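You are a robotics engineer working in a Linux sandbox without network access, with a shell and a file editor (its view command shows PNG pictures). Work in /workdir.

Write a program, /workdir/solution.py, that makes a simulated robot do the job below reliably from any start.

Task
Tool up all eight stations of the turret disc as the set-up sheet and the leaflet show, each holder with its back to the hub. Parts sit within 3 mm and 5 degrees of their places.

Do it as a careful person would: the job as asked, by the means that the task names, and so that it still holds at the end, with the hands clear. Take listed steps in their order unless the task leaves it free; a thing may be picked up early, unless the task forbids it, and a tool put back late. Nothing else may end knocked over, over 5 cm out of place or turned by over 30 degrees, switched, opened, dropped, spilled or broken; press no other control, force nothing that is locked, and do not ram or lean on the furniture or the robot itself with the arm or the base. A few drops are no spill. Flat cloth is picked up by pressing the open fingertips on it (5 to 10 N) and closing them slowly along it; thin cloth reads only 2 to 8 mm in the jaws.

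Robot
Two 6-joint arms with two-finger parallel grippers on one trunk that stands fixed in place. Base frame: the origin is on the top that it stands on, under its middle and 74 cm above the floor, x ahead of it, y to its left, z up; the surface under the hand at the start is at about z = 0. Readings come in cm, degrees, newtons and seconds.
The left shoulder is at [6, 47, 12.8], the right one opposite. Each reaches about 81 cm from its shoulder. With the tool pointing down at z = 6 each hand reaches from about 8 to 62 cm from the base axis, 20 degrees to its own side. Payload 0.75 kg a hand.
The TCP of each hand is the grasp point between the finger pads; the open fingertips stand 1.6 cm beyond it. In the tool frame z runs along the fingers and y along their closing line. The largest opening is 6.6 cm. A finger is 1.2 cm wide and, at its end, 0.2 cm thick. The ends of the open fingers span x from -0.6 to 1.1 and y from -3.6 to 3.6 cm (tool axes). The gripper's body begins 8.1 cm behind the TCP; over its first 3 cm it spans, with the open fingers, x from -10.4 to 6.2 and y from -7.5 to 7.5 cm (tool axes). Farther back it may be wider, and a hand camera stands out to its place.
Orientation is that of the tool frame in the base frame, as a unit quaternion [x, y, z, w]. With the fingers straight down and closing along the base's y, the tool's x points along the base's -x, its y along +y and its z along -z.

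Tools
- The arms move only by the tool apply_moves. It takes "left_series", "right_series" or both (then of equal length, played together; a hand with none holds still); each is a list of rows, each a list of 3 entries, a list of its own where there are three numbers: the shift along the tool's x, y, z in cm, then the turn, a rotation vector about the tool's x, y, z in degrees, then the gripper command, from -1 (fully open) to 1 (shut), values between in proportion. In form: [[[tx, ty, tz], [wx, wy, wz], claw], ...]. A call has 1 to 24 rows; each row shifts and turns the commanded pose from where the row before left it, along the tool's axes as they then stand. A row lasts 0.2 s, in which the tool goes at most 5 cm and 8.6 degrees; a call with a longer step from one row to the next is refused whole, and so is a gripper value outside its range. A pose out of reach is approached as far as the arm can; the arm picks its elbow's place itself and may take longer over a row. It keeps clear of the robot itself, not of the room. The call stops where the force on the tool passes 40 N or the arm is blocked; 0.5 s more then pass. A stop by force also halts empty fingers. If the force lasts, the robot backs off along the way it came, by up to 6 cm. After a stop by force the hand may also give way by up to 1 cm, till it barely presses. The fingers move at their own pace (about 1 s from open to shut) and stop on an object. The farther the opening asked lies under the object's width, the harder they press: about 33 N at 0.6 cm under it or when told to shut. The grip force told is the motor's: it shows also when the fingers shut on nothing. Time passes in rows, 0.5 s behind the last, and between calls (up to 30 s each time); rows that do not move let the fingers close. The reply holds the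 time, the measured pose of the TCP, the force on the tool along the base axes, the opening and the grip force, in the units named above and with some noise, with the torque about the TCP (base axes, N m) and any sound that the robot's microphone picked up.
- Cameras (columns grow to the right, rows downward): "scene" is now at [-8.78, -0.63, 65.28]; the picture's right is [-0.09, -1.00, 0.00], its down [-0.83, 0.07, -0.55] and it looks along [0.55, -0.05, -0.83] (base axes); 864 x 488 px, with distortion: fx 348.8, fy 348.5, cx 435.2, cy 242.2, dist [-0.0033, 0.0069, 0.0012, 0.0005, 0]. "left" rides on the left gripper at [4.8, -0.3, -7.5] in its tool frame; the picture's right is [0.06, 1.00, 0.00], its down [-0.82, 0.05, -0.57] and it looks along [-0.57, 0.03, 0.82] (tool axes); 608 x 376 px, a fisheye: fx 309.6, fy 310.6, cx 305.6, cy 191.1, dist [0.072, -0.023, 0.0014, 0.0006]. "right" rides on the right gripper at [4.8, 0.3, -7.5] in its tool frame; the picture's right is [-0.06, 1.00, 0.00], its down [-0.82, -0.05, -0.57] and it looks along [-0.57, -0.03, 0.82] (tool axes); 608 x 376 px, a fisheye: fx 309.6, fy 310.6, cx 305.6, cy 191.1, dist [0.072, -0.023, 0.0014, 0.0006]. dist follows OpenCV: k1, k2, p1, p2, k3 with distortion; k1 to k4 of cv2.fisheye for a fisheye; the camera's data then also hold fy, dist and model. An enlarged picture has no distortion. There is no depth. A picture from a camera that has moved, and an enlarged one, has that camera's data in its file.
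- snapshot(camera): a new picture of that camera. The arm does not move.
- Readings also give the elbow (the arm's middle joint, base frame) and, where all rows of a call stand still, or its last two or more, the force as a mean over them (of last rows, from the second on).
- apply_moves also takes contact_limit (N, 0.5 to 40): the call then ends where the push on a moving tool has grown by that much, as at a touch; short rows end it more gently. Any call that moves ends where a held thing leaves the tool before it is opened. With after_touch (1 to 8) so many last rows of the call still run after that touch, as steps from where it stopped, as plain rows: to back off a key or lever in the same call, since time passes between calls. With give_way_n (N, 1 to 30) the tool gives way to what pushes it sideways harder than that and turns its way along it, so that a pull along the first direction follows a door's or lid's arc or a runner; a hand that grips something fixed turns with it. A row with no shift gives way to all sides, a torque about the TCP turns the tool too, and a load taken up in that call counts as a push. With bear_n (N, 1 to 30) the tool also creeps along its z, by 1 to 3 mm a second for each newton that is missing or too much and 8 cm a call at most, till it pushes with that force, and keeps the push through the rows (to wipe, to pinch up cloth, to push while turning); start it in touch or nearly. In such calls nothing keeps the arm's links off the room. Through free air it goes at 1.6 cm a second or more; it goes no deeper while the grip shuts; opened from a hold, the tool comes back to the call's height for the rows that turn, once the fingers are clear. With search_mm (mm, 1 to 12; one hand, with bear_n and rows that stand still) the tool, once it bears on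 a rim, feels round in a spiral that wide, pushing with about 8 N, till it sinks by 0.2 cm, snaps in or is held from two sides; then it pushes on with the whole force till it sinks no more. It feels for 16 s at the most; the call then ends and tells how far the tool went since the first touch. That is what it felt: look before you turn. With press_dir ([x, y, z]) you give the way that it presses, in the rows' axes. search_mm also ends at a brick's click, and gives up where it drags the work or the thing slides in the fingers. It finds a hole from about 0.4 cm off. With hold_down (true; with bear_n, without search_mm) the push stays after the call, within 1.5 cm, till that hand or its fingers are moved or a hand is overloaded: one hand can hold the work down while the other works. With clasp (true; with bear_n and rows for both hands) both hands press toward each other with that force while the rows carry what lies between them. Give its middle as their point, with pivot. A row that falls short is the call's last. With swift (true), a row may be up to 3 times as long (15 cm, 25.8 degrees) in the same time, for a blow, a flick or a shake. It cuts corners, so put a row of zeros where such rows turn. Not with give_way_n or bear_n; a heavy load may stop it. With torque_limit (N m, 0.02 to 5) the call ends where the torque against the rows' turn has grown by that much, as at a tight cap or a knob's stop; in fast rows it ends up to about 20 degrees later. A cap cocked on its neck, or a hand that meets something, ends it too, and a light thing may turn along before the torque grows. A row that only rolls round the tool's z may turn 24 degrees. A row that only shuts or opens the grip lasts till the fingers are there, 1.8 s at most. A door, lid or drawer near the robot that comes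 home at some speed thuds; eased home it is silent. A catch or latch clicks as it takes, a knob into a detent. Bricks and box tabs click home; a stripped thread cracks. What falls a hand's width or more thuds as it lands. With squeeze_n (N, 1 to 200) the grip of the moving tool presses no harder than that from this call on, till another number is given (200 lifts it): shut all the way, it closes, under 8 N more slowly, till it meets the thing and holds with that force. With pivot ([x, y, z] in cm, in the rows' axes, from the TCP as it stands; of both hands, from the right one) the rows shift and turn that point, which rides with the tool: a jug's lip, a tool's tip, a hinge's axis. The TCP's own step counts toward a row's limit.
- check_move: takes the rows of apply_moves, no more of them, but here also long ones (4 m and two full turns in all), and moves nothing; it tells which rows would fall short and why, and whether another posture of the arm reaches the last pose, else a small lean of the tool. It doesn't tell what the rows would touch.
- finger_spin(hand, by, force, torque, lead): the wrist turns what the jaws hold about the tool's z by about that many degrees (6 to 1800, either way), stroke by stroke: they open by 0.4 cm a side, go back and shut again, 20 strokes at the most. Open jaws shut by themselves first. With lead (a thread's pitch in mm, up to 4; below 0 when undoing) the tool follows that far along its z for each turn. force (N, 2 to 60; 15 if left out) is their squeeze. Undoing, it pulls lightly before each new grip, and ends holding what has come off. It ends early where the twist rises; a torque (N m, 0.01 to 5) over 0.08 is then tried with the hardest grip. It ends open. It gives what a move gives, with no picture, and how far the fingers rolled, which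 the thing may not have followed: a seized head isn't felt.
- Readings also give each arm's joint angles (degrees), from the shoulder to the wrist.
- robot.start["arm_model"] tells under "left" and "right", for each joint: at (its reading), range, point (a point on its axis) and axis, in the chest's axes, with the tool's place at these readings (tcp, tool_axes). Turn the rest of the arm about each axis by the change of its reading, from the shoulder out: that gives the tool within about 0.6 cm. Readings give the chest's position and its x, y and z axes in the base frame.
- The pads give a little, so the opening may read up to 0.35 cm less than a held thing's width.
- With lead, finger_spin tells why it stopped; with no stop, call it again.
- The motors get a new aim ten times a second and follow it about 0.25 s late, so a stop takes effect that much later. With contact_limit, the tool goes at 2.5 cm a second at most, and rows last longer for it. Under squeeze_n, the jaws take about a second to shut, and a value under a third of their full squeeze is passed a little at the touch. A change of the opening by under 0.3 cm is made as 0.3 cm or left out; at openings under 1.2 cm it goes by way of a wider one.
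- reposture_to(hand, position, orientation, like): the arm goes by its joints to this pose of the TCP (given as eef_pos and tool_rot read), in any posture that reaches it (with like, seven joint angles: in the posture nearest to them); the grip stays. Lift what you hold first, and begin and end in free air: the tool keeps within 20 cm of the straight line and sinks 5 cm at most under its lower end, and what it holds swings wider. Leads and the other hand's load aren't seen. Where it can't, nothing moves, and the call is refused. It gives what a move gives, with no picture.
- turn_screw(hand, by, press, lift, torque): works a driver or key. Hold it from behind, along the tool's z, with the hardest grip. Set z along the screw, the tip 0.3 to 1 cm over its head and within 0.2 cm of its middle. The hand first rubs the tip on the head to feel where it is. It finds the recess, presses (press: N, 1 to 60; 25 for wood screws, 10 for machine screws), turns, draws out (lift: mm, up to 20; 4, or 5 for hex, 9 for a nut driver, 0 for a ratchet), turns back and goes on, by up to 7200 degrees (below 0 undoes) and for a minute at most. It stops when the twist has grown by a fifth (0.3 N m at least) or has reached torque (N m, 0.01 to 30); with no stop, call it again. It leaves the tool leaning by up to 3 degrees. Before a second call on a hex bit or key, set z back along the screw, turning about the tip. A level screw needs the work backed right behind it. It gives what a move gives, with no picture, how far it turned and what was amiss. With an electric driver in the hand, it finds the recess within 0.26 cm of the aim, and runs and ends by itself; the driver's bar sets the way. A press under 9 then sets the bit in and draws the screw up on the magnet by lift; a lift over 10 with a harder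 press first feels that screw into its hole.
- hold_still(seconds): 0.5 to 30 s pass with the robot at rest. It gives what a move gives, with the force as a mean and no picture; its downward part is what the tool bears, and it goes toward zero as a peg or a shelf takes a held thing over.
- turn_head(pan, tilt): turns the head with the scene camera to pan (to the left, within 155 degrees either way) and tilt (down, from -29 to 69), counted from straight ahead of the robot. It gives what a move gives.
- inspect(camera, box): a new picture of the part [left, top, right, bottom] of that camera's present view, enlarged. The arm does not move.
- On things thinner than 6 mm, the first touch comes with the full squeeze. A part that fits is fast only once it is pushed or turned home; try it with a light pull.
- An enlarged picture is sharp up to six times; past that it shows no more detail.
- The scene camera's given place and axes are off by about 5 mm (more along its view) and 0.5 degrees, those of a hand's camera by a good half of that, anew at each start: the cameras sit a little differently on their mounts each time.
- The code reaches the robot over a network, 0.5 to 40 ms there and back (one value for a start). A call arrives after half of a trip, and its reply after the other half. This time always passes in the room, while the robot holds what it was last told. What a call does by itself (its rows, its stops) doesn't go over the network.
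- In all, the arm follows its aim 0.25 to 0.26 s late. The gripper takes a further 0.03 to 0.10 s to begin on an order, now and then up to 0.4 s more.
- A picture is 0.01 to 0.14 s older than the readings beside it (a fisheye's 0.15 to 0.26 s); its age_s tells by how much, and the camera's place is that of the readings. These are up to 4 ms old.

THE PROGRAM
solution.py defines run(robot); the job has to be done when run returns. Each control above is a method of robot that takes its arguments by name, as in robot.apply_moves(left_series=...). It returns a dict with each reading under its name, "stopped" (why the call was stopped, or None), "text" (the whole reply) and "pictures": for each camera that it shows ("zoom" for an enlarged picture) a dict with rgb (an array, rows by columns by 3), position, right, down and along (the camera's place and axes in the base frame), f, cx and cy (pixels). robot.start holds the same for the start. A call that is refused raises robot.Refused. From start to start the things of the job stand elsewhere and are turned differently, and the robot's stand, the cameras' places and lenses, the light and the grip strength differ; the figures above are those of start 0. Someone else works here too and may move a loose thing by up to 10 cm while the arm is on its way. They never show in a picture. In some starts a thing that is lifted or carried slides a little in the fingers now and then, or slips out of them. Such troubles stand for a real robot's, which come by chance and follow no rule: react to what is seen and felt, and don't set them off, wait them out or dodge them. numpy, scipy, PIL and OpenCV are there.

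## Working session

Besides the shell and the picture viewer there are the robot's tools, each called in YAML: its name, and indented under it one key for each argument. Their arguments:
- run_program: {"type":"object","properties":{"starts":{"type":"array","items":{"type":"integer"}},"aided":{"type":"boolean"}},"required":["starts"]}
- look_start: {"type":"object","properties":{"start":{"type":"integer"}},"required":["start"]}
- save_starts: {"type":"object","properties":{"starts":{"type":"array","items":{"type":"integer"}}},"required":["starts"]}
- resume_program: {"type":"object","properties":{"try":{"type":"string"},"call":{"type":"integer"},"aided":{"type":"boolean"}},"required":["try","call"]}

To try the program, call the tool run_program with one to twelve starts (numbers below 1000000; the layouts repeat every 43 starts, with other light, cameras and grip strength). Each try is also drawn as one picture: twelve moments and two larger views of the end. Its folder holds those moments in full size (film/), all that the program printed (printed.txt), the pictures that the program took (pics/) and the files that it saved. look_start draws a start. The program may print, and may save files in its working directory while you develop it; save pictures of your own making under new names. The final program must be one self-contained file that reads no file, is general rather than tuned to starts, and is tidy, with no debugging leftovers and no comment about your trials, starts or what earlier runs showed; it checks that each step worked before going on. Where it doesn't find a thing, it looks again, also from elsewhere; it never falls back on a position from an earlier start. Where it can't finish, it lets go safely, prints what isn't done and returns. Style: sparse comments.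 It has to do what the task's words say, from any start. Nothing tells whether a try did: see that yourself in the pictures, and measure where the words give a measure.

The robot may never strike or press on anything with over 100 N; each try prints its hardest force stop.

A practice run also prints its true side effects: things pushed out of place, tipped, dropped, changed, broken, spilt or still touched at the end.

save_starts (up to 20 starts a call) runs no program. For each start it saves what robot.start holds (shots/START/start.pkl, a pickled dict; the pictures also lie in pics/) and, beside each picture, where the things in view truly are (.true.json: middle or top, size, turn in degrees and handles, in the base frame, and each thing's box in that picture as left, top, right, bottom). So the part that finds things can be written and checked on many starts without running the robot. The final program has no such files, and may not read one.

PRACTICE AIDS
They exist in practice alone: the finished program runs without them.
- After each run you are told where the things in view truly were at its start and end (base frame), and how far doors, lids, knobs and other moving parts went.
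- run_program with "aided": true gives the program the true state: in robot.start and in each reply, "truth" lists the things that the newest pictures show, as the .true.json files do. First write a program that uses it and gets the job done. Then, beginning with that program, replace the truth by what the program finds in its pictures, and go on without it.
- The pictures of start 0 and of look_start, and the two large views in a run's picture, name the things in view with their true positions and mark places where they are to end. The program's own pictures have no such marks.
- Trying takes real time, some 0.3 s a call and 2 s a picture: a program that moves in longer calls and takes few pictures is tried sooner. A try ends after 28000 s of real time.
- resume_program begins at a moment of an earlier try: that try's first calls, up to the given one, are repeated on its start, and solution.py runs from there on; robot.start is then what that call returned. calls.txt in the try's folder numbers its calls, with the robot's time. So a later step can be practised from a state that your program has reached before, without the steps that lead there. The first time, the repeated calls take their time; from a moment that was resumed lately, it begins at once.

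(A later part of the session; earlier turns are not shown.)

```bash
cd /workdir; cat src/c_arm.py src/d_vision.py
```

```text
# ---------------------------------------------------------------- the arms

UPPER_ARM, FOREARM, HAND = np.array([5.955, 0, 30.0]), 30.0, 19.97
MAX_GAP = 6.6
TOOL_IN_WRIST = ry(np.pi / 2)


def chain(q):
    """The elbow, the wrist, the forearm's axes and the tool's pose, from the shoulder."""
    upper = rz(q[..., 0]) @ ry(q[..., 1])
    elbow = upper @ UPPER_ARM
    fore = upper @ ry(q[..., 2] - np.pi / 2)
    wrist = elbow + FOREARM * fore[..., 0]
    R = fore @ rx(q[..., 3]) @ ry(q[..., 4]) @ rx(q[..., 5]) @ TOOL_IN_WRIST
    return elbow, wrist, fore, pose(R, wrist + HAND * R[..., 2])


def joints_for(T):
    """The inverse of chain, with the elbow up and the wrist bent; NaN where out of reach."""
    w = T[..., :3, 3] - HAND * T[..., :3, 2]
    waist, r, z = np.arctan2(w[..., 1], w[..., 0]), np.hypot(w[..., 0], w[..., 1]), w[..., 2]
    upper, d = norm(UPPER_ARM), np.hypot(r, z)
    with np.errstate(invalid="ignore"):
        rise = np.arctan2(z, r) + np.arccos((upper ** 2 + d ** 2 - FOREARM ** 2) / (2 * upper * d))
    shoulder = np.arctan2(UPPER_ARM[2], UPPER_ARM[0]) - rise
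    pitch = -np.arctan2(z - upper * np.sin(rise), r - upper * np.cos(rise))
    M = (rz(waist) @ ry(pitch)).swapaxes(-1, -2) @ T[..., :3, :3] @ TOOL_IN_WRIST.T
    return np.stack([waist, shoulder, pitch - shoulder + np.pi / 2, np.arctan2(M[..., 1, 0], -M[..., 2, 0]),
                     np.arccos(M[..., 0, 0].clip(-1, 1)), np.arctan2(M[..., 0, 1], M[..., 0, 2])], -1)


def gravity(q, at_elbow=9.4, at_wrist=3.9, at_hand=8.8, reach=9):
    """The torque on each joint, in N m, of these weights in N: by default, roughly the arm's own."""
    elbow, wrist, fore, T = chain(q)
    upper = (at_elbow + at_wrist + at_hand) * elbow
    hand = at_hand * reach * T[..., :3, 2]
    lower = (at_wrist + at_hand) * (wrist - elbow) + hand
    moments = np.stack([0 * hand, upper + lower, lower, hand, hand, 0 * hand], -2)
    axes = np.stack([fore[..., 1]] * 3 + [fore[..., 0]] + [(fore @ rx(q[..., 3]))[..., 1]] * 2, -2)
    return (moments[..., 0] * axes[..., 1] - moments[..., 1] * axes[..., 0]) / 100


def camera_pose(picture):
    R = np.column_stack([picture["right"], picture["down"], picture["along"]])
    return pose(Rotation.from_matrix(R).as_matrix(), picture["position"])


def segment_distance(P, a, b):
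    d, P = (b - a)[:, None], P - a[:, None]
    t = ((P * d).sum(-1) / (d * d).sum(-1)).clip(0, 1)
    return norm(P - t[..., None] * d, axis=-1).min(1)


class Lag:
    """Learns how far each joint stays behind its command: by sag, by friction against its last way, by a burden."""

    def __init__(self):
        self.weights = rad([[0, 0, 0.17, 0, 0], [0, -0.15, 0.33, 0.055, -0.24], [0, -0.12, 0.33, 0.03, -0.22],
                            [0, -0.35, 0.17, 0, -1.05], [0, -0.2, 0.2, 0, -0.8], [0, 0, 0.14, 0, 0]])
        self.cov = np.tile(np.diag(rad([0.3, 0.08, 0.1, 0.03, 0.04]) ** 2), (6, 1, 1))
        self.rest, self.rest_at = np.zeros(6), np.zeros(6)

    @staticmethod
    def terms(q, way, burden):
        own = gravity(q)
        return np.stack([np.ones_like(own), own, way, way * np.abs(own), gravity(q, 0, 0, burden, HAND)], -1)

    def local(self, q):
        """What the model left unexplained at the last stop; it holds only nearby."""
        return self.rest * np.exp(-np.abs(q - self.rest_at).sum(-1, keepdims=True) / 0.4)

    def __call__(self, q, way, burden):
        return (self.terms(q, way, burden) * self.weights).sum(-1) + self.local(q)

    def learn(self, q, way, burden, lag, travel):
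        expected = self(q, way, burden)
        self.cov[:, 0, 0] += rad(0.02) ** 2 + rad(0.1) ** 2 * min(travel, 1)
        for j, terms in enumerate(self.terms(q, way, burden)):
            miss = lag[j] - terms @ self.weights[j]
            spread = self.cov[j] @ terms
            total = terms @ spread + rad(0.12) ** 2 + miss ** 2 / 9
            self.weights[j] += spread * miss / total
            self.cov[j] -= np.outer(spread, spread) / total
        modelled = self(q, way, burden) - self.local(q)
        self.rest, self.rest_at = (0.2 * expected + 0.8 * lag - modelled).clip(-rad(0.5), rad(0.5)), q


class Arm:
    # The error model: joint offsets, joint flex under load, the base's shift, the camera's shift and turn.
    ERROR_SPREAD = np.r_[rad([5] * 6), rad([0.01, 0.3, 0.5, 1, 1, 0.01]), [0.7] * 3, [0.35] * 3, rad([0.4] * 3)]

    def __init__(self, robot, name):
        self.robot, self.name, self.side = robot, name, 1 if name == "left" else -1
        self.shoulder = robot.start["chest position"] + np.array(robot.start["arm_model"][name]["point"][1])
        self.limits = rad([[-76.7, 62] if self.side > 0 else [-62, 76.7], [-80, 66], [24, 163],
                           [-165, 165], [14, 118], [-168, 168]])
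        self.error, self.lag, self.way = np.zeros(21), Lag(), np.zeros(6)
        self.load, self.grip, self.width, self.claw, self.failed = None, None, None, -1.0, []
        self.read(robot.start)
        self.aim = self.nominal(self.q)
        self.lens = {key: value for key, value in robot.start["pictures"][name].items() if key != "rgb"}
        self.size = np.array(robot.start["pictures"][name]["rgb"].shape[1::-1])
        self.mount = inv(self.aim) @ camera_pose(self.lens)

    def read(self, reply):
        R = Rotation.from_quat(reply[self.name + "_tool_rot"]).as_matrix()
        self.q = joints_for(pose(R, reply[self.name + "_eef_pos"] - self.shoulder))
        self.gap, self.angles = reply[self.name + "_finger_gap"], list(reply[self.name + "_joint angles"])
        self.force = np.r_[reply[self.name + "_wrist_force"], reply[self.name + "_moment"]]

    def nominal(self, q):
        return shift(self.shoulder) @ chain(q)[3]

    def tool(self, q=None, error=None):
        """Where the tool truly is at these joint readings."""
        q, e = self.q if q is None else q, self.error if error is None else error
        return shift(e[12:15]) @ self.nominal(q + e[:6] + e[6:12] * gravity(q))

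    def camera(self, q=None, error=None):
        return self.tool(q, error) @ twist((self.error if error is None else error)[15:]) @ self.mount

    def solve(self, T, slack=0.0):
        """The joint readings that truly put the tool at T; NaN where it can't get there."""
        q = joints_for(shift(-self.shoulder - self.error[12:15]) @ T) - self.error[:6]
        q = q - self.error[6:12] * gravity(q)
        q = (q + np.pi) % (2 * np.pi) - np.pi
        within = q.clip(*self.limits.T)
        return np.where((np.abs(q - within) <= slack).all(-1, keepdims=True), within, np.nan)

    def bodies(self, q=None, gap=None):
        """The gripper and the two links, as things."""
        q = self.q if q is None else q
        elbow, wrist, fore, _ = chain(q)
        upper = np.column_stack([unit(elbow), fore[:, 1], np.cross(unit(elbow), fore[:, 1])])
        return [Thing(gripper_shape(self.gap if gap is None else gap), self.tool(q)),
                Thing(LINK, pose(upper, self.shoulder)), Thing(LINK, pose(fore, self.shoulder + elbow))]

    def clearance(self, q, things, gap, load=None):
        """The room left at each posture: to the things, the table and the arm itself. load: (shape, its grip)."""
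        T, hand = self.tool(q), gripper_shape(gap)
        elbow, wrist, _, nominal = chain(q)
        room = np.full(len(q), FAR)
        for shape, poses in [(hand, T)] + ([(load[0], T @ inv(load[1]))] if load else []):
            room = np.minimum(room, (poses[:, 2, :3] @ shape.skin.T).min(1) + poses[:, 2, 3])
            for thing in things:
                room = np.minimum(room, clearance(shape, poses, thing.shape, thing.T))
        t = np.linspace(0, 1, 7)[:, None]
        links = self.shoulder + np.concatenate([(elbow[:, None] * t)[:, 4:], (elbow + 0)[:, None] * (1 - t)
                                                + wrist[:, None] * t], 1)
        for thing in things:
            if move(thing.T, thing.shape.mid)[2] + thing.shape.radius > 12:
                room = np.minimum(room, thing.shape.distance(move(inv(thing.T), links), FAR + 4).min(1) - 4)
        P = move(nominal, hand.skin[hand.skin[:, 2] > -15.5][::2])
        own = np.min([np.maximum(np.hypot(P[..., 0], P[..., 1]) - 10.7, P[..., 2] + 5.3).min(1),
                      segment_distance(P, 0 * elbow, elbow) - 6,
                      segment_distance(P, elbow, wrist + 0.15 * (elbow - wrist)) - 3], 0)
        return np.where(own > 0, room, np.minimum(room, own))

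    def rows(self, aims):
        steps = untwist(inv(np.concatenate([self.aim[None], aims[:-1]])) @ aims)
        return [[d[:3].tolist(), deg(d[3:]).tolist(), self.claw] for d in steps]

    def allowed(self, path):
        """Asks the robot whether it can follow this path."""
        path = self.paced([self.q, *path], 3.5)
        path = path[np.linspace(0, len(path) - 1, min(24, len(path))).astype(int)]
        try:
            reply = self.robot.check_move(**{self.name + "_series": self.rows(self.nominal(path))})
        except self.robot.Refused:
            return True
        dbg.when("fall short" in reply["text"], "   check_move:", reply["text"][:150])
        return "fall short" not in reply["text"]

    def paced(self, path, speed):
        """One posture a row along the path, at up to that many cm a row, easing in and out."""
        path = np.array(path)
        dense = np.vstack([path[:1]] + [np.linspace(a, b, int(np.abs(b - a).max() / 0.03) + 2)[1:]
                                        for a, b in zip(path, path[1:])])
        T = self.nominal(dense)
        d = untwist(inv(T[:-1]) @ T[1:])
        done = np.r_[0, np.cumsum(np.maximum(norm(d[:, :3], axis=1) / speed, norm(d[:, 3:], axis=1) / rad(7)) + 1e-9)]
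        count = int(done[-1] + min(done[-1], 2.3)) + 1
        ease = np.minimum(np.minimum(np.arange(count), np.arange(count)[::-1]) * 0.35 + 0.25, 1)
        at = np.cumsum(ease) / ease.sum() * done[-1]
        return np.stack([np.interp(at, done, joint) for joint in dense.T], 1)

    def send(self, aims):
        for first in range(0, len(aims), 24):
            batch = aims[first:first + 24]
            try:
                reply = self.robot.apply_moves(**{self.name + "_series": self.rows(batch)})
            except self.robot.Refused as refusal:
                raise Trouble(f"a move of the {self.name} arm was refused: {refusal}") from refusal
            self.read(reply)
            self.aim = batch[-1]
            short = [key for key in reply if "out of reach" in key]
            if reply["stopped"] or short:
                dbg("   STOP", self.name, deg(self.q).round(1), reply["text"][:900])
                self.aim, self.way = self.nominal(self.q), np.zeros(6)
                raise Trouble(f"the {self.name} arm stopped: {reply['stopped'] or reply[short[0]]}")

    def follow(self, path, speed=3.5, free=True, lift=0.0):
        """Goes through these postures, commanding beyond each by the lag that is to be expected.

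        free: nothing is touched on the way. lift: the tool is to pull up with so many newtons besides.
        """
        start, path = self.q, self.paced([self.q, *path], speed)
        ways, turned = [], start
        for q in path:
            moved = np.abs(q - turned) > rad([0.04, 0.04, 0.04, 0.1, 0.1, 0.15])
            self.way, turned = np.where(moved, np.sign(q - turned), self.way), np.where(moved, q, turned)
            ways.append(self.way)
        burden = lift + (self.load.kind.weight if self.load else 0)
        commands = path + self.lag(path, np.array(ways), burden)
        aims = [self.aim]
        for T in self.nominal(commands):
            d = untwist(inv(aims[-1]) @ T)
            parts = int(max(norm(d[:3]) / 4.9, norm(d[3:]) / rad(8.5))) + 1
            aims += [aims[-1] @ twist(d * k / parts) for k in range(1, parts + 1)]
        self.send(np.array(aims[1:] + aims[-1:]))
        dbg.data("follow", self.name, start, path[-1], commands[-1], self.way, self.q, self.force, free, burden, dbg.n)
        if free:
            self.lag.learn(self.q, self.way, burden, commands[-1] - self.q, np.abs(self.q - start).sum())

    def line(self, *poses, speed=1.0, free=True, lift=0.0):
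        """Moves the tool straight from each of the poses to the next."""
        dense = []
        for A, B in zip((self.tool(), *poses), poses):
            d = untwist(inv(A) @ B)
            dense += list(A @ twist(np.linspace(0, 1, int(norm(d[:3])) + 2)[1:, None] * d))
        q = self.solve(np.array(dense), slack=rad(0.8))
        if np.isnan(q[-1, 0]) or np.abs(q[-1] - self.q).max() > 1.5:
            dbg("   no line", self.name, deg(self.q).round(1), deg(joints_for(shift(-self.shoulder) @ B)).round(1), d)
            raise Trouble(f"the {self.name} arm can't go on in a straight line")
        self.follow(q[~np.isnan(q[:, 0])], speed, free, lift)

    def glide(self, T, away, steps, point=np.zeros(3)):
        """Nears T in short steps, each of which corrects the last. Returns by how much the point misses its place."""
        for step in steps:
            self.line(shift(step * away) @ T)
            miss = move(self.tool(), point) - move(T, point) - step * away
            dbg("   glide", step, miss, deg(untwist(self.tool() @ inv(T))[3:]))
            if step < steps[0] and norm(miss) > (1.0 if self.load else 0.5):
                raise Trouble(f"something is in the way of the {self.name} hand")
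        return miss

    def slide(self, T, way, mouth):
        """Slides the load up or down its hole to T; where it sticks, with a push and a wobble. Returns the way left."""
        tip = move(inv(self.grip), -self.load.kind.depth * Z)
        push, left = 0, (T - self.tool())[:3, 3] @ way
        for _ in range(16):
            inside = mouth[2] - move(self.tool(), tip)[2] > 0.4
            if left < 0.1 or push > (16 if inside and left > 0.4 else 8):
                break
            poses = [shift(-max(left - (0.3 if push else 0.7), 0) * way) @ T]
            if push and inside and left > 0.4:
                weak = unit(T[:3, 1] * [1, 1, 0])
                poses = (turned(poses[0], mouth, weak, (1 + push / 4, -1 - push / 4))
                         + turned(poses[0], mouth, np.cross(weak, Z), (push / 8, -push / 8)) + poses)
            self.line(*poses, speed=0.35 if push else 1.0, free=False, lift=push * way[2])
            left, before = (T - self.tool())[:3, 3] @ way, left
            dbg("   slide", push, len(poses), (self.tool() - T)[:3, 3], deg(untwist(self.tool() @ inv(T))[3:]), self.force[:3])
            push = push + 4 if before - left < 0.2 else push if before - left < 0.5 else max(push - 4, 0)
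        return left

    def relax(self):
        self.way = np.zeros(6)
        self.follow([self.q], free=False)

    def jaws(self, gap):
        self.claw = float(np.clip(1 - 2 * gap / MAX_GAP, -1, 1))
        self.send(self.aim[None])

    def sync(self):
        """Commands the present pose outright, so that the rows count from a known pose."""
        self.way = np.zeros(6)
        T = self.nominal(self.q + self.lag(self.q, self.way, 0))
        try:
            self.read(self.robot.reposture_to(hand=self.name, position=T[:3, 3].tolist(), like=self.angles,
                                              orientation=Rotation.from_matrix(T[:3, :3]).as_quat().tolist()))
        except self.robot.Refused:
            dbg("   sync refused")
            return
        self.aim = T

    def look(self, target, radius):
        """An enlarged picture of the ball of that radius round the target."""
        p = move(inv(self.camera()), target)
        angle, k = np.arctan2(np.hypot(*p[:2]), p[2]), self.lens["dist"]
        bent = angle * (1 + sum(k[i] * angle ** (2 * i + 2) for i in range(4)))
        centre = self.lens["f"] * bent * unit(p[:2]) + [self.lens["cx"], self.lens["cy"]]
        centre = centre.clip(20, self.size - 20)
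        half = np.minimum(self.lens["f"] * np.arctan(radius / norm(p)), np.minimum(centre, self.size - centre))
        box = np.r_[centre - half, centre + half].astype(int).tolist()
        picture = self.robot.inspect(camera=self.name, box=box)["pictures"]["zoom"]
        q = joints_for(shift(-self.shoulder) @ camera_pose(picture) @ inv(self.mount))
        return View(picture, self, q, norm(p))


# ---------------------------------------------------------------- pictures

class View:
    """A hand camera's undistorted picture, with the place it was taken from."""

    def __init__(self, picture, arm, q, distance):
        self.rgb, self.f, self.centre = picture["rgb"], picture["f"], np.array([picture["cx"], picture["cy"]])
        self.size = np.array(self.rgb.shape[1::-1])
        self.arm, self.q, self.gap, self.others = arm, q, arm.gap, []
        self.grain = max(1, self.f / distance / 15)  # tolerances in pixels grow by this in close views
        self.place()
        dbg.view(self, picture)

    def place(self):
        self.T = self.arm.camera(self.q)
        self.own = self.arm.bodies(self.q, self.gap)
        self.own[0] = Thing(fingers_shape(round(self.gap * 10) / 10), self.own[0].T)

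    def log(self):
        return cv2.GaussianBlur(4000 * np.log(self.rgb + np.float32(25)), (0, 0), 0.8).astype(np.uint16)

    def edge_maps(self):
        """For eight directions, at a smaller size: how surely an edge across that direction lies nearby."""
        k = 0.5 / self.grain
        small = cv2.resize(self.log.astype(np.float32) / 100, None, fx=k, fy=k, interpolation=cv2.INTER_AREA)
        gx, gy = cv2.Sobel(small, -1, 1, 0) / 8, cv2.Sobel(small, -1, 0, 1) / 8
        xx, xy, yy = (gx * gx).mean(2), (gx * gy).mean(2), (gy * gy).mean(2)
        size, angle = np.sqrt(xx + yy), np.arctan2(2 * xy, xx - yy)
        strength = size ** 2 / (size ** 2 + 1.5 ** 2)
        maps = [strength * np.cos(angle - k * np.pi / 4).clip(0) ** 2 for k in range(8)]
        return np.array([255 * cv2.GaussianBlur(cv2.dilate(m, np.ones((3, 3))), (0, 0), 1) for m in maps], np.uint8)

    def tones(self):
        """Each pixel's redness, blueness and brightness."""
        r, g, b = np.log(cv2.GaussianBlur(self.rgb.astype(np.float32), (0, 0), 1) + 6).transpose(2, 0, 1)
        return np.dstack([r - g, b - g, (r + g + b) / 3])

    def hues(self):
        red, blue, light = (self.tones() - self.arm.table_tone).transpose(2, 0, 1)
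        cool = blue - red / 2
        tests = [(red > 0.3) & (red > -1.2 * blue), blue < -0.22, (cool > 0.35) & (light > -1), (cool > 0.06) | (light < -1.5)]
        return np.select(tests, [RED, BRASS, BLUE, STEEL], TABLE).astype(np.uint8)

    def pixels(self, P):
        return P[..., :2] / np.maximum(P[..., 2:], 0.5) * self.f + self.centre

    def project(self, P):
        return self.pixels(move(inv(self.T), P))

    def visible(self, P, things=()):
        u, eye = self.project(P), self.T[:3, 3]
        seen = ((u > 3) & (u < self.size - 4)).all(1)
        if not seen.any():
            return seen
        mid = P[seen].mean(0)
        ray, spread = mid - eye, norm(P[seen] - mid, axis=1).max()
        for thing, grow in [(t, 0.2) for t in self.own + self.others] + [(t, -0.02) for t in things]:
            c = move(thing.T, thing.shape.mid) - eye
            if norm(c - np.clip(c @ ray / (ray @ ray), 0, 1) * ray) < thing.shape.radius + spread + 0.3:
                back = inv(thing.T)
                seen[seen] = ~thing.shape.hides(move(back, eye), move(back, P[seen]), grow)
        return seen

    def edges(self, shape, T, things=()):
        """The shape's visible edge points, their pixels and their normals in the picture."""
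        eye = move(inv(T), self.T[:3, 3])
        rows = shape.edges(eye)
        rows = rows[~shape.hides(eye, rows[:, 6:])]
        rows = rows[self.visible(move(T, rows[:, :3]), things)]
        u = self.project(move(T, rows[:, :3]))
        t = unit(self.project(move(T, rows[:, :3] + 0.01 * rows[:, 3:6])) - u)
        n = np.c_[-t[:, 1], t[:, 0]]
        if len(u) > 1:
            # Two edges that nearly coincide would both claim the same line in the picture: the nearer one stays.
            away = norm(rows[:, :3] - eye, axis=1)
            spacing = self.f * shape.step / away.mean()
            i, j = cKDTree(u).query_pairs(0.6 * spacing + 3, output_type="ndarray").T
            double = ((np.abs((t[i] * t[j]).sum(1)) > 0.95) & (np.abs(((u[i] - u[j]) * n[i]).sum(1)) < 2 + self.grain)
                      & (norm(rows[i, :3] - rows[j, :3], axis=1) > 2.5 * shape.step))
            single = np.ones(len(u), bool)
            single[np.where(away[i] > away[j], i, j)[double]] = False
            rows, u, n = rows[single], u[single], n[single]
        return rows[:, :3], u, n

    def sample(self, image, P):
        u = self.project(P).round().astype(int).clip(0, self.size - 1)
        return image[u[..., 1], u[..., 0]]

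    def scan(self, shape, T, offsets, things=(), most=160):
        """The summed edge evidence for the shape at T and each offset, and the number of points behind it."""
        P, _, n = self.edges(shape, T, things)
        count = len(P)
        if count < 8:
            return np.zeros(len(offsets)), 0
        keep = np.linspace(0, count - 1, min(count, most)).astype(int)
        maps, back = self.edge_maps, inv(self.T)
        layer = np.round(np.arctan2(n[keep, 1], n[keep, 0]) * 8 / np.pi).astype(int) % 8
        P = move(back @ T, P[keep]).T.astype(np.float32)[:, None]
        x, y, z = P + (back[:3, :3] @ offsets.T).astype(np.float32)[..., None]
        f, cx, cy = np.float32(np.r_[self.f, self.centre + 0.5] * 0.5 / self.grain)
        scale = f / np.maximum(z, 0.5)
        col = (x * scale + cx).astype(np.int32).clip(0, maps.shape[2] - 1)
        row = (y * scale + cy).astype(np.int32).clip(0, maps.shape[1] - 1)
        return maps[layer, row, col].mean(1) * count / 255, count

    def probe(self, u, n, reach):
        """The offset of the likeliest edge along each normal, and its weight."""
        steps = np.arange(-reach - 2, reach + 3)
        t = np.c_[n[:, 1], -n[:, 0]]
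        profile = 0
        for k in (-1.5, 0, 1.5):
            at = ((u + k * t)[:, None] + n[:, None] * steps[:, None]).astype(np.float32)
            profile = profile + cv2.remap(self.log, at, None, cv2.INTER_LINEAR, borderMode=cv2.BORDER_REPLICATE) / 300
        slope = norm(profile[:, 2:] - profile[:, :-2], axis=2) / 2
        a, b, c = slope[:, :-2], slope[:, 1:-1], slope[:, 2:]
        weight = np.where((b > a) & (b >= c) & (b > 1), b / (b + 3), 0)
        best = np.arange(len(u)), (weight * np.exp(-0.5 * (steps[2:-2] / (0.6 * reach)) ** 2)).argmax(1)
        between = 0.5 * (a - c)[best] / np.minimum((a - 2 * b + c)[best], -1e-6)
        return steps[2:-2][best[1]] + between * (weight[best] > 0), weight[best]


class Fit:
    """A shape's pose refined on the edges in the views.

    It starts from T, which is trusted to within the spread: three shifts and three turns in the frame.
    """

    def __init__(self, views, shape, T, spread, things=(), frame=None, reaches=(12, 8, 5, 3)):
        frame = shift(move(T, shape.mid)) if frame is None else frame
        base, prior, d = inv(frame) @ T, np.diag(1 / np.square(spread)), np.zeros(6)
        self.T, self.score, self.count, self.worth, self.information = T, 0.0, 0, 0.0, 0 * prior
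        for reach in reaches:
            found = []
            for view in views:
                P, u, n = view.edges(shape, frame @ twist(d) @ base, things)
                if len(P) >= 8:
                    slack = view.grain ** 0.6
                    offset, weight = view.probe(u, n, round(reach * slack))
                    found.append((view, move(base, P), n / slack, ((u * n).sum(1) + offset) / slack, weight))
            if not found:
                return
            for step in range(3):
                scale, terms, D = max(0.7, reach / (2.5 + step)), [], twist(d)
                for view, P, n, goal, weight in found:
                    A, P = inv(view.T) @ frame, P @ D[:3, :3].T
                    C = move(A, P + d[:3])
                    slope = np.c_[n, -(n * C[:, :2]).sum(1) / C[:, 2]] / C[:, 2:] * view.f @ A[:3, :3]
                    terms.append(np.c_[slope, np.cross(P, slope), goal - (view.pixels(C) * n).sum(1), weight])
                terms = np.vstack(terms)
                J, miss, weight = terms[:, :6], terms[:, 6], terms[:, 7]
                w = 0.25 * weight / (1 + (miss / scale) ** 2) ** 2 / max(1, scale) ** 2
                self.information = J.T @ (J * w[:, None])
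                d = d + np.linalg.solve(self.information + prior, J.T @ (w * miss) - prior @ d)
        self.T, self.count = frame @ twist(d) @ base, len(miss)
        self.score = float((weight * np.exp(-0.5 * (miss / 1.2) ** 2)).mean())
        self.worth = self.count * shape.step * (self.score - 0.2)


def grid(span_x, span_y, step):
    x, y = (step * np.arange(-round(span / step), round(span / step) + 1) for span in (span_x, span_y))
    return np.array([[a, b, 0] for a in x for b in y])


def search(views, shape, poses, offsets, things=(), chance=0.3):
    """Each pose at its best offset, the best first, with its evidence beyond what chance would give."""
    found = []
    for T in poses:
        total = np.zeros(len(offsets))
        for view in views:
            evidence, count = view.scan(shape, T, offsets, things)
            total += evidence - chance * count
        found.append((total.max() * shape.step, shift(offsets[total.argmax()]) @ T))
    return sorted(found, key=lambda item: -item[0])


def refit(view, shape, T, guesses, offsets, spread, things, frame=None):
    """The best fit from T, the guesses and the offsets; the farther from T, the better it has to be."""
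    def merit(fit):
        apart = norm(move(fit.T, shape.skin) - move(T, shape.skin), axis=1).max()
        return fit.worth * (1 - 0.2 * min(1, apart / 0.45) ** 2)

    fits = [Fit([view], shape, T, np.divide(spread, 5), things, frame, (7, 5, 3))]
    fits += [Fit([view], shape, start, spread, things, frame)
             for _, start in [(0, T)] + search([view], shape, guesses, offsets, things)[:5]]
    return max(fits, key=merit)
```

```bash
cd /workdir; cat src/e_cell.py src/f_finder.py
```

```text
# ---------------------------------------------------------------- the cell: moving about and finding the fixtures

LOOK_ABOVE_CENTRE = rad(22)
ROOM = 2.0  # kept on the way between places
APPROACH, LIFT = 4.5, 4.6
FIXTURES = ("disc", "holder rack", "tool rack")


class Cell:
    def __init__(self, robot):
        self.robot, self.rng = robot, np.random.default_rng(0)
        self.arms = [Arm(robot, "left"), Arm(robot, "right")]
        self.fixed = {"post": Thing(HEAD_POST, pose())}
        self.fixed.update({arm.name: Thing(ARM_BASE, flat(*arm.shoulder[:2], 0)) for arm in self.arms})
        self.unknown = [Thing(block(12, 56, -62, 62, 0, 14), pose()), Thing(block(-2, 12, -35, 35, 0, 9), pose())]
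        self.unknown += [Thing(STAND, flat(55, y, 0)) for y in (-42, 0, 42)]
        self.walls = [Thing(WALL, flat(0, y, 0)) for y in (-81, 81)]
        self.parts = [Part(kind) for kind, numbers in STEPS for _ in numbers]
        self.stacks = {number: [] for number in range(1, 9)}
        self.sightings = []

    def other(self, arm):
        return self.arms[arm is self.arms[0]]

    def scene(self, but=()):
        """All that is known to stand on the table."""
        return list(self.fixed.values()) + [p for p in self.parts if p not in but and p.T is not None and not p.arm]

    def seat(self, number):
        stack = self.stacks[number]
        return stack[-1].T @ stack[-1].kind.mouth if stack else self.fixed["disc"].T @ station(number)

    def table_area(self):
        return self.fixed["disc"].T[:3, 3] - 6 * X, (32, 60)

    def on_table(self, P):
        return (np.abs(P - self.fixed["disc"].T[:3, 3])[:, :2] < [38, 62]).all(1)

    def top_at(self, place):
        for name, top in (("disc", DISC_TOP), ("holder rack", RACK_TOP), ("tool rack", RACK_TOP)):
            thing = self.fixed.get(name)
            if thing and thing.shape.distance(move(inv(thing.T), [[*place[:2], 3.2]]))[0] < 0:
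                return top
        return 0.0

    def holes(self, kind):
        """Where such a part's frame lies in each of the racks' holes that take it."""
        holders, tools = self.fixed["holder rack"].T, self.fixed["tool rack"].T
        if kind.is_drill:
            return [move(tools, [x, y, 0.4 + kind.depth]) for x, y, radius in DRILL_HOLES
                    if 0 < radius - kind.shank < 0.3]
        return [move(T, [x, y, RACK_TOP]) for T, holes in ((holders, HOLDER_HOLES), (tools, TOOL_HOLES))
                for x, y, radius in holes if 0.1 < radius - kind.shank < 0.3]

    def obstacles(self, arm, but=(), alone=False):
        things, other = self.scene(but) + self.unknown + self.walls, self.other(arm)
        if not alone:
            things += other.bodies()
            if other.load and other.load not in but:
                things.append(Thing(other.load.shape, other.tool() @ inv(other.grip)))
        return things

    # ------------------------------------------------------------ moving

    def route(self, arm, start, goal, things, gap, load):
        """Postures that lead from start to goal through free room, or None."""
        ends = np.array([start, goal])
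        end_room, end_place = arm.clearance(ends, things, gap, load), arm.tool(ends)[:, :3, 3]

        def free(a, b):
            T = arm.tool(np.linspace(a, b, 5))
            sweep = norm(np.diff(move(T, [[0, 0, 4], [-10, 0, -12], [0, 7, -9]]), axis=0), axis=2).max(1).sum()
            q = np.linspace(a, b, int(sweep / 1.5) + 2)
            for some in (q[2::5], q):
                if len(some):
                    away = norm(arm.tool(some)[:, None, :3, 3] - end_place, axis=2)
                    needed = (np.minimum(0.8 * end_room, end_room - 0.1) + 0.2 * away).min(1).clip(None, ROOM)
                    if (arm.clearance(some, things, gap, load) < needed).any():
                        return False
            return True

        def ways_out(q):
            yield q
            T = arm.tool(q)
            inward = unit((arm.shoulder - T[:3, 3]) * [1, 1, 0])
            for step in (3 * Z, 7 * Z, -6 * T[:3, 2], 7 * Z + 5 * inward, 13 * Z, 12 * Z + 10 * inward,
                         8 * Z - 8 * inward, 20 * Z + 8 * inward):
                via = arm.solve(shift(step) @ T)
                if not np.isnan(via[0]) and np.abs(via - q).max() < 1.2 and free(q, via):
                    yield via

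        def length(path):
            return (np.abs(np.diff(path, axis=0)) * [3, 3, 2, 1, 1, 0.7]).max(1).sum()

        if free(start, goal):
            return [goal]
        outs, ins = list(ways_out(start)), list(ways_out(goal))
        for a, b in sorted(itertools.product(outs, ins), key=lambda via: length([start, *via, goal]))[1:30]:
            if free(a, b):
                return [a, b, goal]
        for attempt in range(60):
            via = (start + goal) / 2 + self.rng.normal(size=6) * [0.4, 0.3, 0.3, 0.5, 0.4, 0.8] - [0, 0.4, 0, 0, 0, 0]
            via = via.clip(*arm.limits.T)
            a, b = outs[self.rng.integers(len(outs))], ins[self.rng.integers(len(ins))]
            if arm.clearance(via[None], things, gap, load)[0] > ROOM and free(a, via) and free(via, b):
                return [a, via, b, goal]
        return None

    def travel(self, arm, goal, but=()):
        load = arm.load and (arm.load.shape, arm.grip)
        path = self.route(arm, arm.q, goal, self.obstacles(arm, but), arm.gap, load)
        if path is None or not arm.allowed(path):
            dbg("   no way", arm.name, path is None, deg(arm.q).round(), deg(goal).round())
            return False
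        arm.follow(path, 3.0 if load else 4.0)
        return True

    def park(self, arm):
        postures = [rad([waist * arm.side, -38, 105, 0, 75, 0]) for waist in (10, -10, 30)]
        return any(np.abs(q - arm.q).max() < 0.1 for q in postures) or any(self.travel(arm, q) for q in postures)

    def back_off(self, arm):
        """Takes the hand out of a tight place: upward with a load, or else along its fingers."""
        load, T = arm.load and (arm.load.shape, arm.grip), arm.tool()
        if arm.clearance(arm.q[None], self.obstacles(arm), arm.gap, load)[0] < 1:
            arm.line(shift(LIFT * Z if load else -APPROACH * T[:3, 2]) @ T, free=False)

    def viewpoints(self, arm, targets, distance, tilt=(0, 40), heading=(-180, 180), count=600):
        """Random postures that look at the targets, with the directions in which they look."""
        targets = np.atleast_2d(targets)[self.rng.integers(len(np.atleast_2d(targets)), size=count)]
        draw = [rad(self.rng.uniform(*limits, count)) for limits in (heading, tilt, (-180, 180))]
        R = rz(draw[0]) @ ry(np.pi - draw[1]) @ rz(draw[2])
        eye = targets - R[:, :, 2] * self.rng.uniform(*distance, (count, 1))
        q = arm.solve(pose(R @ rx(-LOOK_ABOVE_CENTRE), eye) @ inv(arm.mount))
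        ok = ~np.isnan(q[:, 0])
        return q[ok], eye[ok], targets[ok]

    def go_and_look(self, arm, options, cost, radius, but=()):
        """Goes to the cheapest viewpoint that is free and has the target in sight."""
        q, eyes, targets = options
        cost = cost + 0.25 * (np.abs(q - arm.q) * [2, 2, 1.5, 1, 1, 1]).max(1)
        things, load = self.obstacles(arm), arm.load and (arm.load.shape, arm.grip)
        tries = 0
        for i in np.argsort(cost)[:120]:
            if arm.clearance(q[i:i + 1], things, arm.gap, load)[0] < ROOM + 0.3:
                continue
            if any(t.shape.hides(move(inv(t.T), eyes[i]), move(inv(t.T), targets[i:i + 1]))[0]
                   for t in self.scene(but) + self.other(arm).bodies()):
                continue
            if self.travel(arm, q[i]):
                return self.look(arm, targets[i], radius)
            tries += 1
            if tries == 6:
                break
        raise Trouble(f"the {arm.name} arm finds no place to look from")

    def look_closely(self, arm, part):
        """A view of the part from somewhere new, slanting down on it."""
        options = self.viewpoints(arm, part.centre, (15, 23), (25, 55), count=1200)
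        alike = (unit(options[1] - part.centre) @ unit(arm.camera()[:3, 3] - part.centre)).clip(0.8)
        return self.go_and_look(arm, options, 5 * alike + self.rng.uniform(0, 0.3, len(alike)), 9, [part])

    def look(self, arm, target, radius):
        view = arm.look(target, radius)
        view.others = self.other(arm).bodies()
        return view

    # ------------------------------------------------------------ calibrating on the disc and the racks

    def sight(self, view, name, span=0.0, turns=(0,), heights=(0,)):
        """Looks for a fixture near where it is expected, and notes where the camera sees it."""
        thing = self.fixed[name]
        things = [part for part in self.scene() if isinstance(part, Part)]
        starts = [thing.T]
        if span:
            poses = [shift(z * Z) @ thing.T @ pose(rz(rad(a))) for a in turns for z in heights]
            starts = [T for _, T in search([view], thing.shape, poses, grid(span, span, 0.5), things)[:4]]
        spread = [2, 2, 2, 0.15, 0.15, 0.15] if span else [0.4, 0.4, 0.4, 0.02, 0.02, 0.02]
        reaches = (20, 14, 9, 5, 3, 3) if span else (9, 6, 4, 3)
        fit = max((Fit([view], thing.shape, T, spread, things, view.T, reaches) for T in starts), key=lambda f: f.score)
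        dbg("  sight", name, round(fit.score, 2), fit.count, untwist(inv(thing.T) @ fit.T).round(3))
        if fit.score < 0.3 or fit.count < 70:
            return None
        doubt = 4 * np.linalg.inv(fit.information + np.eye(6)) + np.diag(np.square([0.07] * 3 + [0.002] * 3))
        self.sightings.append((view.arm, view.q, name, inv(view.T) @ fit.T, np.linalg.cholesky(np.linalg.inv(doubt)).T))
        return fit.T

    def calibrate(self):
        """Fits both arms' errors and the fixtures' places to all sightings."""
        names = sorted({s[2] for s in self.sightings})
        groups = [[np.array(column) for column in zip(*((q, names.index(name), seen, root)
                                                        for a, q, name, seen, root in self.sightings if a is arm))]
                  for arm in self.arms]

        def places(x):
            x = x[42:].reshape(-1, 3)
            return pose(rz(x[:, 2]), x * [1, 1, 0])

        def misses(x):
            out = [x[:42] / np.tile(Arm.ERROR_SPREAD, 2)]
            for arm, error, group in zip(self.arms, (x[:21], x[21:42]), groups):
                if group:
                    q, which, seen, root = group
                    d = untwist(inv(arm.camera(q, error)) @ places(x)[which] @ inv(seen))
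                    r = (root @ d[..., None])[..., 0]
                    out.append((r / (1 + (r * r).sum(1, keepdims=True) / 20) ** 0.25).ravel())
            return np.concatenate(out)

        x = np.concatenate([arm.error for arm in self.arms]
                           + [[*self.fixed[n].T[:2, 3], yaw_of(self.fixed[n].T)] for n in names])
        x = least_squares(misses, x, method="lm", max_nfev=700).x
        self.arms[0].error, self.arms[1].error = x[:21], x[21:42]
        for name, T in zip(names, places(x)):
            self.fixed[name].T = T
        dbg("  cal rms", np.sqrt(np.mean(misses(x)[42:] ** 2)).round(2), x[42:].round(2))

    def face_station_one(self, view):
        """Turns the disc's frame so that its -x lies where the red triangle points."""
        disc = self.fixed["disc"]
        P = grid(1.8, 1.8, 0.1) + HUB_TOP * Z
        sides = np.roll(TRIANGLE, 1, 0) - TRIANGLE
        inside = (np.cross(sides[:, None], P - TRIANGLE[:, None])[..., 2] > 0).all(0)
        match = []
        for k in range(8):
            c = view.sample(view.log, move(disc.T @ pose(rz(k * np.pi / 4)), P)) / 4000
            match.append(np.corrcoef(c[:, 0] - c[:, 2], inside)[0, 1])
        dbg("  triangle", np.round(match, 2))
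        if not max(match) > 0.8:
            return False
        turned = pose(rz(np.argmax(match) * np.pi / 4))
        disc.T = disc.T @ turned
        self.sightings = [(a, q, n, seen @ turned if n == "disc" else seen, root) for a, q, n, seen, root in self.sightings]
        return True

    def study_disc(self, arm):
        """Looks at the disc from postures as unlike as can be, which brings out the arm's errors."""
        seen = []
        for _ in range(12):
            first = "disc" not in self.fixed
            target = np.array([34.0, 0, 9]) if first else move(self.fixed["disc"].T, 9 * Z)
            options = self.viewpoints(arm, target, (30, 38) if not seen else (23, 33), (0, 30 if not seen else 45))
            if seen:
                cost = -np.min([norm((options[0] - q) * [2, 2, 1.5, 1.3, 1.3, 0.7], axis=1) for q in seen], 0)
            else:
                cost = 2 * norm(unit(options[1] - target)[:, :2], axis=1)
            view = self.go_and_look(arm, options, cost, 30 if not seen else 18)
            if first:
                self.fixed["disc"] = Thing(DISC, shift(target * [1, 1, 0]))
            if seen:
                T = self.sight(view, "disc", 6 if len(seen) < 3 else 3, range(-10, 11, 5), (-1.2, 0, 1.2))
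            else:
                T = self.sight(view, "disc", 18 if first else 9, range(-20, 21, 5), (-3, -1.5, 0, 1.5, 3))
            if T is None:
                if first:
                    del self.fixed["disc"]
                continue
            if first:
                self.fixed["disc"].T = flat(*T[:2, 3], yaw_of(T))
            seen.append(view.q)
            self.calibrate()
            view.place()
            if len(seen) >= 5 and (arm is self.arms[1] or self.face_station_one(view)):
                return
        raise Trouble("the disc was not found")

    def find_rack(self, arm, name, shape, beside):
        guess = flat(*(self.fixed["disc"].T[:2, 3] + beside), 0)
        for attempt in range(4):
            target = move(guess, 9 * Z)
            options = self.viewpoints(arm, target, (24, 32), (0, 30))
            view = self.go_and_look(arm, options, self.rng.uniform(0, 0.3, len(options[0])), 20 + 3 * attempt)
            self.fixed[name] = Thing(shape, guess)
            T = self.sight(view, name, 6 + 4 * attempt, range(-10 - 10 * attempt, 11 + 10 * attempt, 5))
            if T is not None:
                self.fixed[name].T = flat(*T[:2, 3], yaw_of(T))
                self.calibrate()
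                return view
            del self.fixed[name]
        raise Trouble(f"the {name} was not found")

    def find_stand(self, arm, views):
        """Finds the leaflet's or the sheet's stand behind the rack, by the border of its paper."""
        x, y = self.fixed["disc"].T[:2, 3] + [28, 32 * arm.side]
        poses = [flat(x, y + dy, rad(yaw)) for yaw in range(-20, 21, 2) for dy in range(-16, 17, 8)]
        border = STAND.marks[:, :3]
        outward = 0.45 * unit(np.cross(STAND.marks[:, 3:6], [-26.5, 0, 9.65]))
        outward *= np.sign(((border - border.mean(0)) * outward).sum(1))[:, None]

        def contrast(T):
            inner, outer = move(T, border - outward), move(T, border + outward)
            seen = np.array([view.visible(inner, self.scene()) & view.visible(outer, self.scene()) for view in views])
            step = np.array([(view.sample(view.log, inner) / 480 - view.sample(view.log, outer) / 480).mean(1)
                             for view in views])
            return ((step.clip(-1, 1) * seen).sum(0) / seen.sum(0).clip(1)).sum()

        for attempt in range(3):
            for heading in ((-35, -10), (10, 35)):
                options = self.viewpoints(arm, [50, 30 * arm.side, 15], (36, 46), (45, 70), heading, 1500)
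                views.append(self.go_and_look(arm, options, self.rng.uniform(0, 0.2, len(options[0])), 44))
            found = search(views, STAND, poses, grid(9, 4, 0.4), self.scene(), 0.15)[:16]
            T = max(found, key=lambda item: item[0] + 1.5 * contrast(item[1]))[1]
            fit = Fit(views, STAND, T, [1, 1, 0.1, 0.005, 0.005, 0.05], self.scene(), reaches=(8, 5, 3))
            dbg("  stand", round(fit.score, 2), fit.count, round(contrast(fit.T)), fit.T[:2, 3], dbg.true("leaflet", "set-up sheet"))
            if fit.score > 0.22 and contrast(fit.T) > 15:
                self.fixed[arm.name + " stand"] = Thing(STAND, flat(*fit.T[:2, 3], yaw_of(fit.T)))
                return
        raise Trouble("a stand behind the racks was not found")

    def learn_table_tone(self, arm, views):
        P = self.table_spots() * [1, 1, 0] + 0.1 * Z
        arm.table_tone = np.median(np.vstack([view.sample(view.tones(), P[view.visible(P, self.scene())])
                                              for view in views]), 0)

    def table_spots(self):
        """Points a little above the table and the fixtures, where a part may lie."""
        P = grid(27, 60, 3) + [29, 0, 2]
        for name, top in (("disc", HUB_TOP), ("holder rack", RACK_TOP), ("tool rack", RACK_TOP)):
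            if name in self.fixed:
                thing = self.fixed[name]
                P[thing.shape.distance(move(inv(thing.T), P * [1, 1, 0] + 3.2 * Z)) < 0, 2] = top + 2
        for thing in self.fixed.values():
            P = P[thing.shape.distance(move(inv(thing.T), P)) > 0.8]
        return P

    def survey(self, arm, spots, views, most=9):
        """Adds views until each of the spots has been seen well twice."""
        def well(eyes):
            rays = spots - eyes[:, None]
            return (norm(rays, axis=2) < 44) & (unit(rays)[..., 2] < -0.55)

        def seen_in(view):
            return well(view.T[None, :3, 3])[0] & view.visible(spots, self.scene())

        times = sum((seen_in(view) * 1 for view in views), np.zeros(len(spots)))
        for _ in range(most):
            want = np.choose(times.clip(0, 2).astype(int), [3, 1, 0])
            if not want.any():
                break
            q, eyes, targets = options = self.viewpoints(arm, spots[want > 0], (27, 36), (0, 42), count=1200)
            ahead = (unit(spots - eyes[:, None]) * unit(targets - eyes)[:, None]).sum(2) > np.cos(rad(27))
            gain = (ahead & well(eyes)) @ want
            if not len(gain) or gain.max() < 5:
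                break
            try:
                view = self.go_and_look(arm, options, -2 * gain / gain.max(), 22)
            except Trouble:
                break
            views.append(view)
            times += seen_in(view)
            dbg("  survey", arm.name, gain.max(), np.bincount(times.clip(0, 2).astype(int)))
            for name in FIXTURES:
                if name in self.fixed and view.visible(move(self.fixed[name].T, [[0, 0, 8]]))[0]:
                    self.sight(view, name, 1.5)

    def set_up(self):
        """Calibrates both arms, finds the fixtures and returns views of the whole table."""
        for arm in self.arms:
            arm.sync()
            arm.jaws(1.0)
        self.park(self.arms[1])
        views = []
        for arm, rack in zip(self.arms, (("holder rack", HOLDER_RACK, (-2, 29)), ("tool rack", TOOL_RACK, (-3, -31)))):
            self.study_disc(arm)
            self.walls = [Thing(WALL, flat(0, self.fixed["disc"].T[1, 3] + y, 0)) for y in (-91, 91)]
            own, spots = [self.find_rack(arm, *rack)], self.table_spots()
            self.survey(arm, spots[spots[:, 1] * arm.side >= 0], own)
            self.calibrate()
            for view in own:
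                view.place()
            self.find_stand(arm, list(own))
            self.learn_table_tone(arm, own)
            self.park(arm)
            views += own
        for view in views:
            view.place()
        self.unknown = []
        return views


# ---------------------------------------------------------------- finding the parts

SURE = 7.0  # the least worth of a match that is believed
Match = collections.namedtuple("Match", "worth kind T")


class Finder:
    """Finds parts in a set of views, by their colours and their edges."""

    def __init__(self, cell, views, but=()):
        self.cell, self.views, self.things = cell, views, cell.scene(but)
        self.racks = [cell.fixed["holder rack"], cell.fixed["tool rack"]]

    def votes(self, view, P, hue):
        """1 where the view shows that hue, -1 where it shows bare table or rack, 0 where it can't tell."""
        votes = np.zeros(len(P))
        seen = view.visible(P, self.things)
        hues, eye = view.sample(view.hues, P[seen]), view.T[:3, 3]
        behind = eye + (P[seen] - eye) * (eye[2] - 0.1) / np.maximum(eye[2] - P[seen, 2:], 0.1)
        alike = [t for t in self.things if t not in self.racks and (t.kind.hue if isinstance(t, Part) else STEEL) == hue]
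        plain = view.visible(behind, alike) & self.cell.on_table(behind) if len(behind) else True
        votes[seen] = 1.0 * ((hues == hue) & plain) - (hues <= BLUE)
        return votes

    def blobs(self, hue, centre, spans, most):
        """The places where the views agree on something of that hue."""
        P = grid(*spans, 0.7) + centre * [1, 1, 0]
        shape = [len(np.unique(P[:, axis])) for axis in (0, 1)]
        levels = []
        for z in (0.7, 1.7, 3.3, 5, 8.3):
            votes = np.array([self.votes(view, P + z * Z, hue) for view in self.views])
            total = (votes > 0).sum(0) ** 0.5 - (votes < 0).sum(0)
            levels.append(cv2.blur(total.clip(0).reshape(shape), (3, 3)).ravel())
        strength, found = np.max(levels, 0) + 0.2 * np.sum(levels, 0), []
        while len(found) < most and strength.max() > 0.6:
            found.append(P[strength.argmax()])
            strength[norm(P - found[-1], axis=1) < 3.2] = 0
        return found

    def possible(self, kind, T):
        """Whether the part stays out of the table and the fixtures, but for its shank."""
        P = kind.shape.skin
        P = move(T, P[P[:, 2] > 0.8] if T[2, 2] > 0.9 else P)
        return P[:, 2].min() > -0.8 and all(t.shape.distance(move(inv(t.T), P)).min() > -0.9 for t in self.cell.fixed.values())

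    def judge(self, kind, place):
        """The best views of the place, the things near it, and a function that fits and rates a part there."""
        P = grid(2, 2, 1) + place
        clear = np.array([view.visible(P, self.things).mean() / norm(view.T[:3, 3] - place) for view in self.views])
        views = [self.views[i] for i in np.argsort(-clear)[:3] if clear[i] > 0.3 * clear.max()]
        near = [t for t in self.things if t.shape.distance(move(inv(t.T), place[None]), 30)[0] < 25]
        patches = []
        for view in views:
            eye = view.T[:3, 3]
            ray = unit(place - eye)
            across = unit(np.cross(ray, view.T[:3, 1]))
            P = place + grid(6, 6, 0.3) @ [across, np.cross(ray, across), ray]
            votes = self.votes(view, P, kind.hue)
            votes = np.maximum(2 * votes, 0.5 * votes) if kind.is_drill else votes  # drills are thin, and they mirror
            patches.append((eye, eye + 2 * (P[votes != 0] - eye), votes[votes != 0] * 0.09))

        def rate(T, spread):
            fit = Fit(views, kind.shape, T, spread, near, reaches=(7, 5, 3))
            back = inv(fit.T)
            area = sum(votes @ kind.shape.hides(move(back, eye), move(back, P)) for eye, P, votes in patches)
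            worth = (0.5 * area + fit.worth) / max(1, len(views)) ** 0.5
            return Match(worth if self.possible(kind, fit.T) else 0, kind, fit.T)

        return views, near, rate

    def match(self, kind, place):
        """The likeliest pose of such a part near the place."""
        views, near, rate = self.judge(kind, place * [1, 1, 0] + (self.cell.top_at(place) + 3) * Z)
        if not views:
            return Match(0, kind, None)
        tops = {self.cell.top_at(place + step) for step in grid(2, 2, 2)}
        poses = [shift(place * [1, 1, 0] + z * Z) @ T for z in tops for T in kind.rests]
        starts = search(views, kind.shape, poses, grid(2.4, 2.4, 0.3), near)[:10]
        holes = [hole for hole in self.cell.holes(kind) if norm((hole - place)[:2]) < 4]
        poses = [pose(rz(rad(yaw)), hole) for hole in holes for yaw in range(0, 360, 360 if kind.is_round else 10)]
        starts += search(views, kind.shape, poses, grid(0.3, 0.3, 0.3), near)[:4]
        level = best_match(rate(T, [0.4, 0.4, 0.15, 0.03, 0.03, 0.15]) for _, T in starts)
        about = shift(move(level.T, kind.shape.mid))
        poses = [about @ twist([0, 0, z, *rad(tilt) * rz(rad(way))[:, 0]]) @ inv(about) @ level.T
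                 for z in (-0.4, 0.3, 1) for tilt in (8, 20) for way in range(0, 360, 45)]
        starts = search(views, kind.shape, poses, grid(1.2, 1.2, 0.3), near)[:3] + [(0, level.T)]
        leaning = best_match(rate(T, [0.4] * 3 + [0.15] * 3) for _, T in starts)
        best = leaning if 0.9 * leaning.worth > level.worth else level
        dbg("    match", kind.name, place[:2], len(views), round(best.worth, 1), describe(kind, best.T))
        return best

    def rated(self, kind, T):
        place = move(T, kind.shape.mid)
        place[2] = max(place[2], self.cell.top_at(place) + 1)
        return self.judge(kind, place)[2](T, [0.2, 0.2, 0.1, 0.02, 0.02, 0.03])

    def accept(self, matches, wanted, least):
        """Takes matches for the wanted kinds, the best first; what one explains can't bear out another."""
        found = []
        while matches and best_match(matches).worth > least:
            best = best_match(matches)
            found.append(best)
            wanted.remove(best.kind)
            self.things.append(Part(best.kind, best.T))
            matches = [match for match in matches if match.worth > least and match.kind in wanted and match is not best
                       and clearance(match.kind.shape, match.T[None], best.kind.shape, best.T)[0] > -0.4]
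            matches = [self.rated(match.kind, match.T) if norm((match.T - best.T)[:3, 3]) < 11 else match
                       for match in matches]
        return found

    def parts(self, kinds, centre, spans):
        """Up to one match for each entry of kinds."""
        wanted, matches = list(kinds), []
        found = self.accept([self.rated(kind, shift(hole)) for kind in kinds if kind.is_drill
                             for hole in self.cell.holes(kind) if (np.abs(hole - centre)[:2] < spans).all()], wanted, 2.5)
        for hue in (STEEL, RED, BRASS):
            alike = [kind for kind in wanted if kind.hue == hue]
            for place in self.blobs(hue, centre, spans, 2 * len(alike) + 3) if alike else []:
                matches += [self.match(kind, place) for kind in dict.fromkeys(alike)]
        return found + self.accept(matches, wanted, SURE)


def best_match(matches):
    return max(matches, key=lambda match: match.worth)


def describe(kind, T):
    return f"at {move(T, kind.shape.mid).round(1)}, leaning {deg(np.arccos(T[2, 2])):.0f}, turned {deg(yaw_of(T)):.0f}"
```

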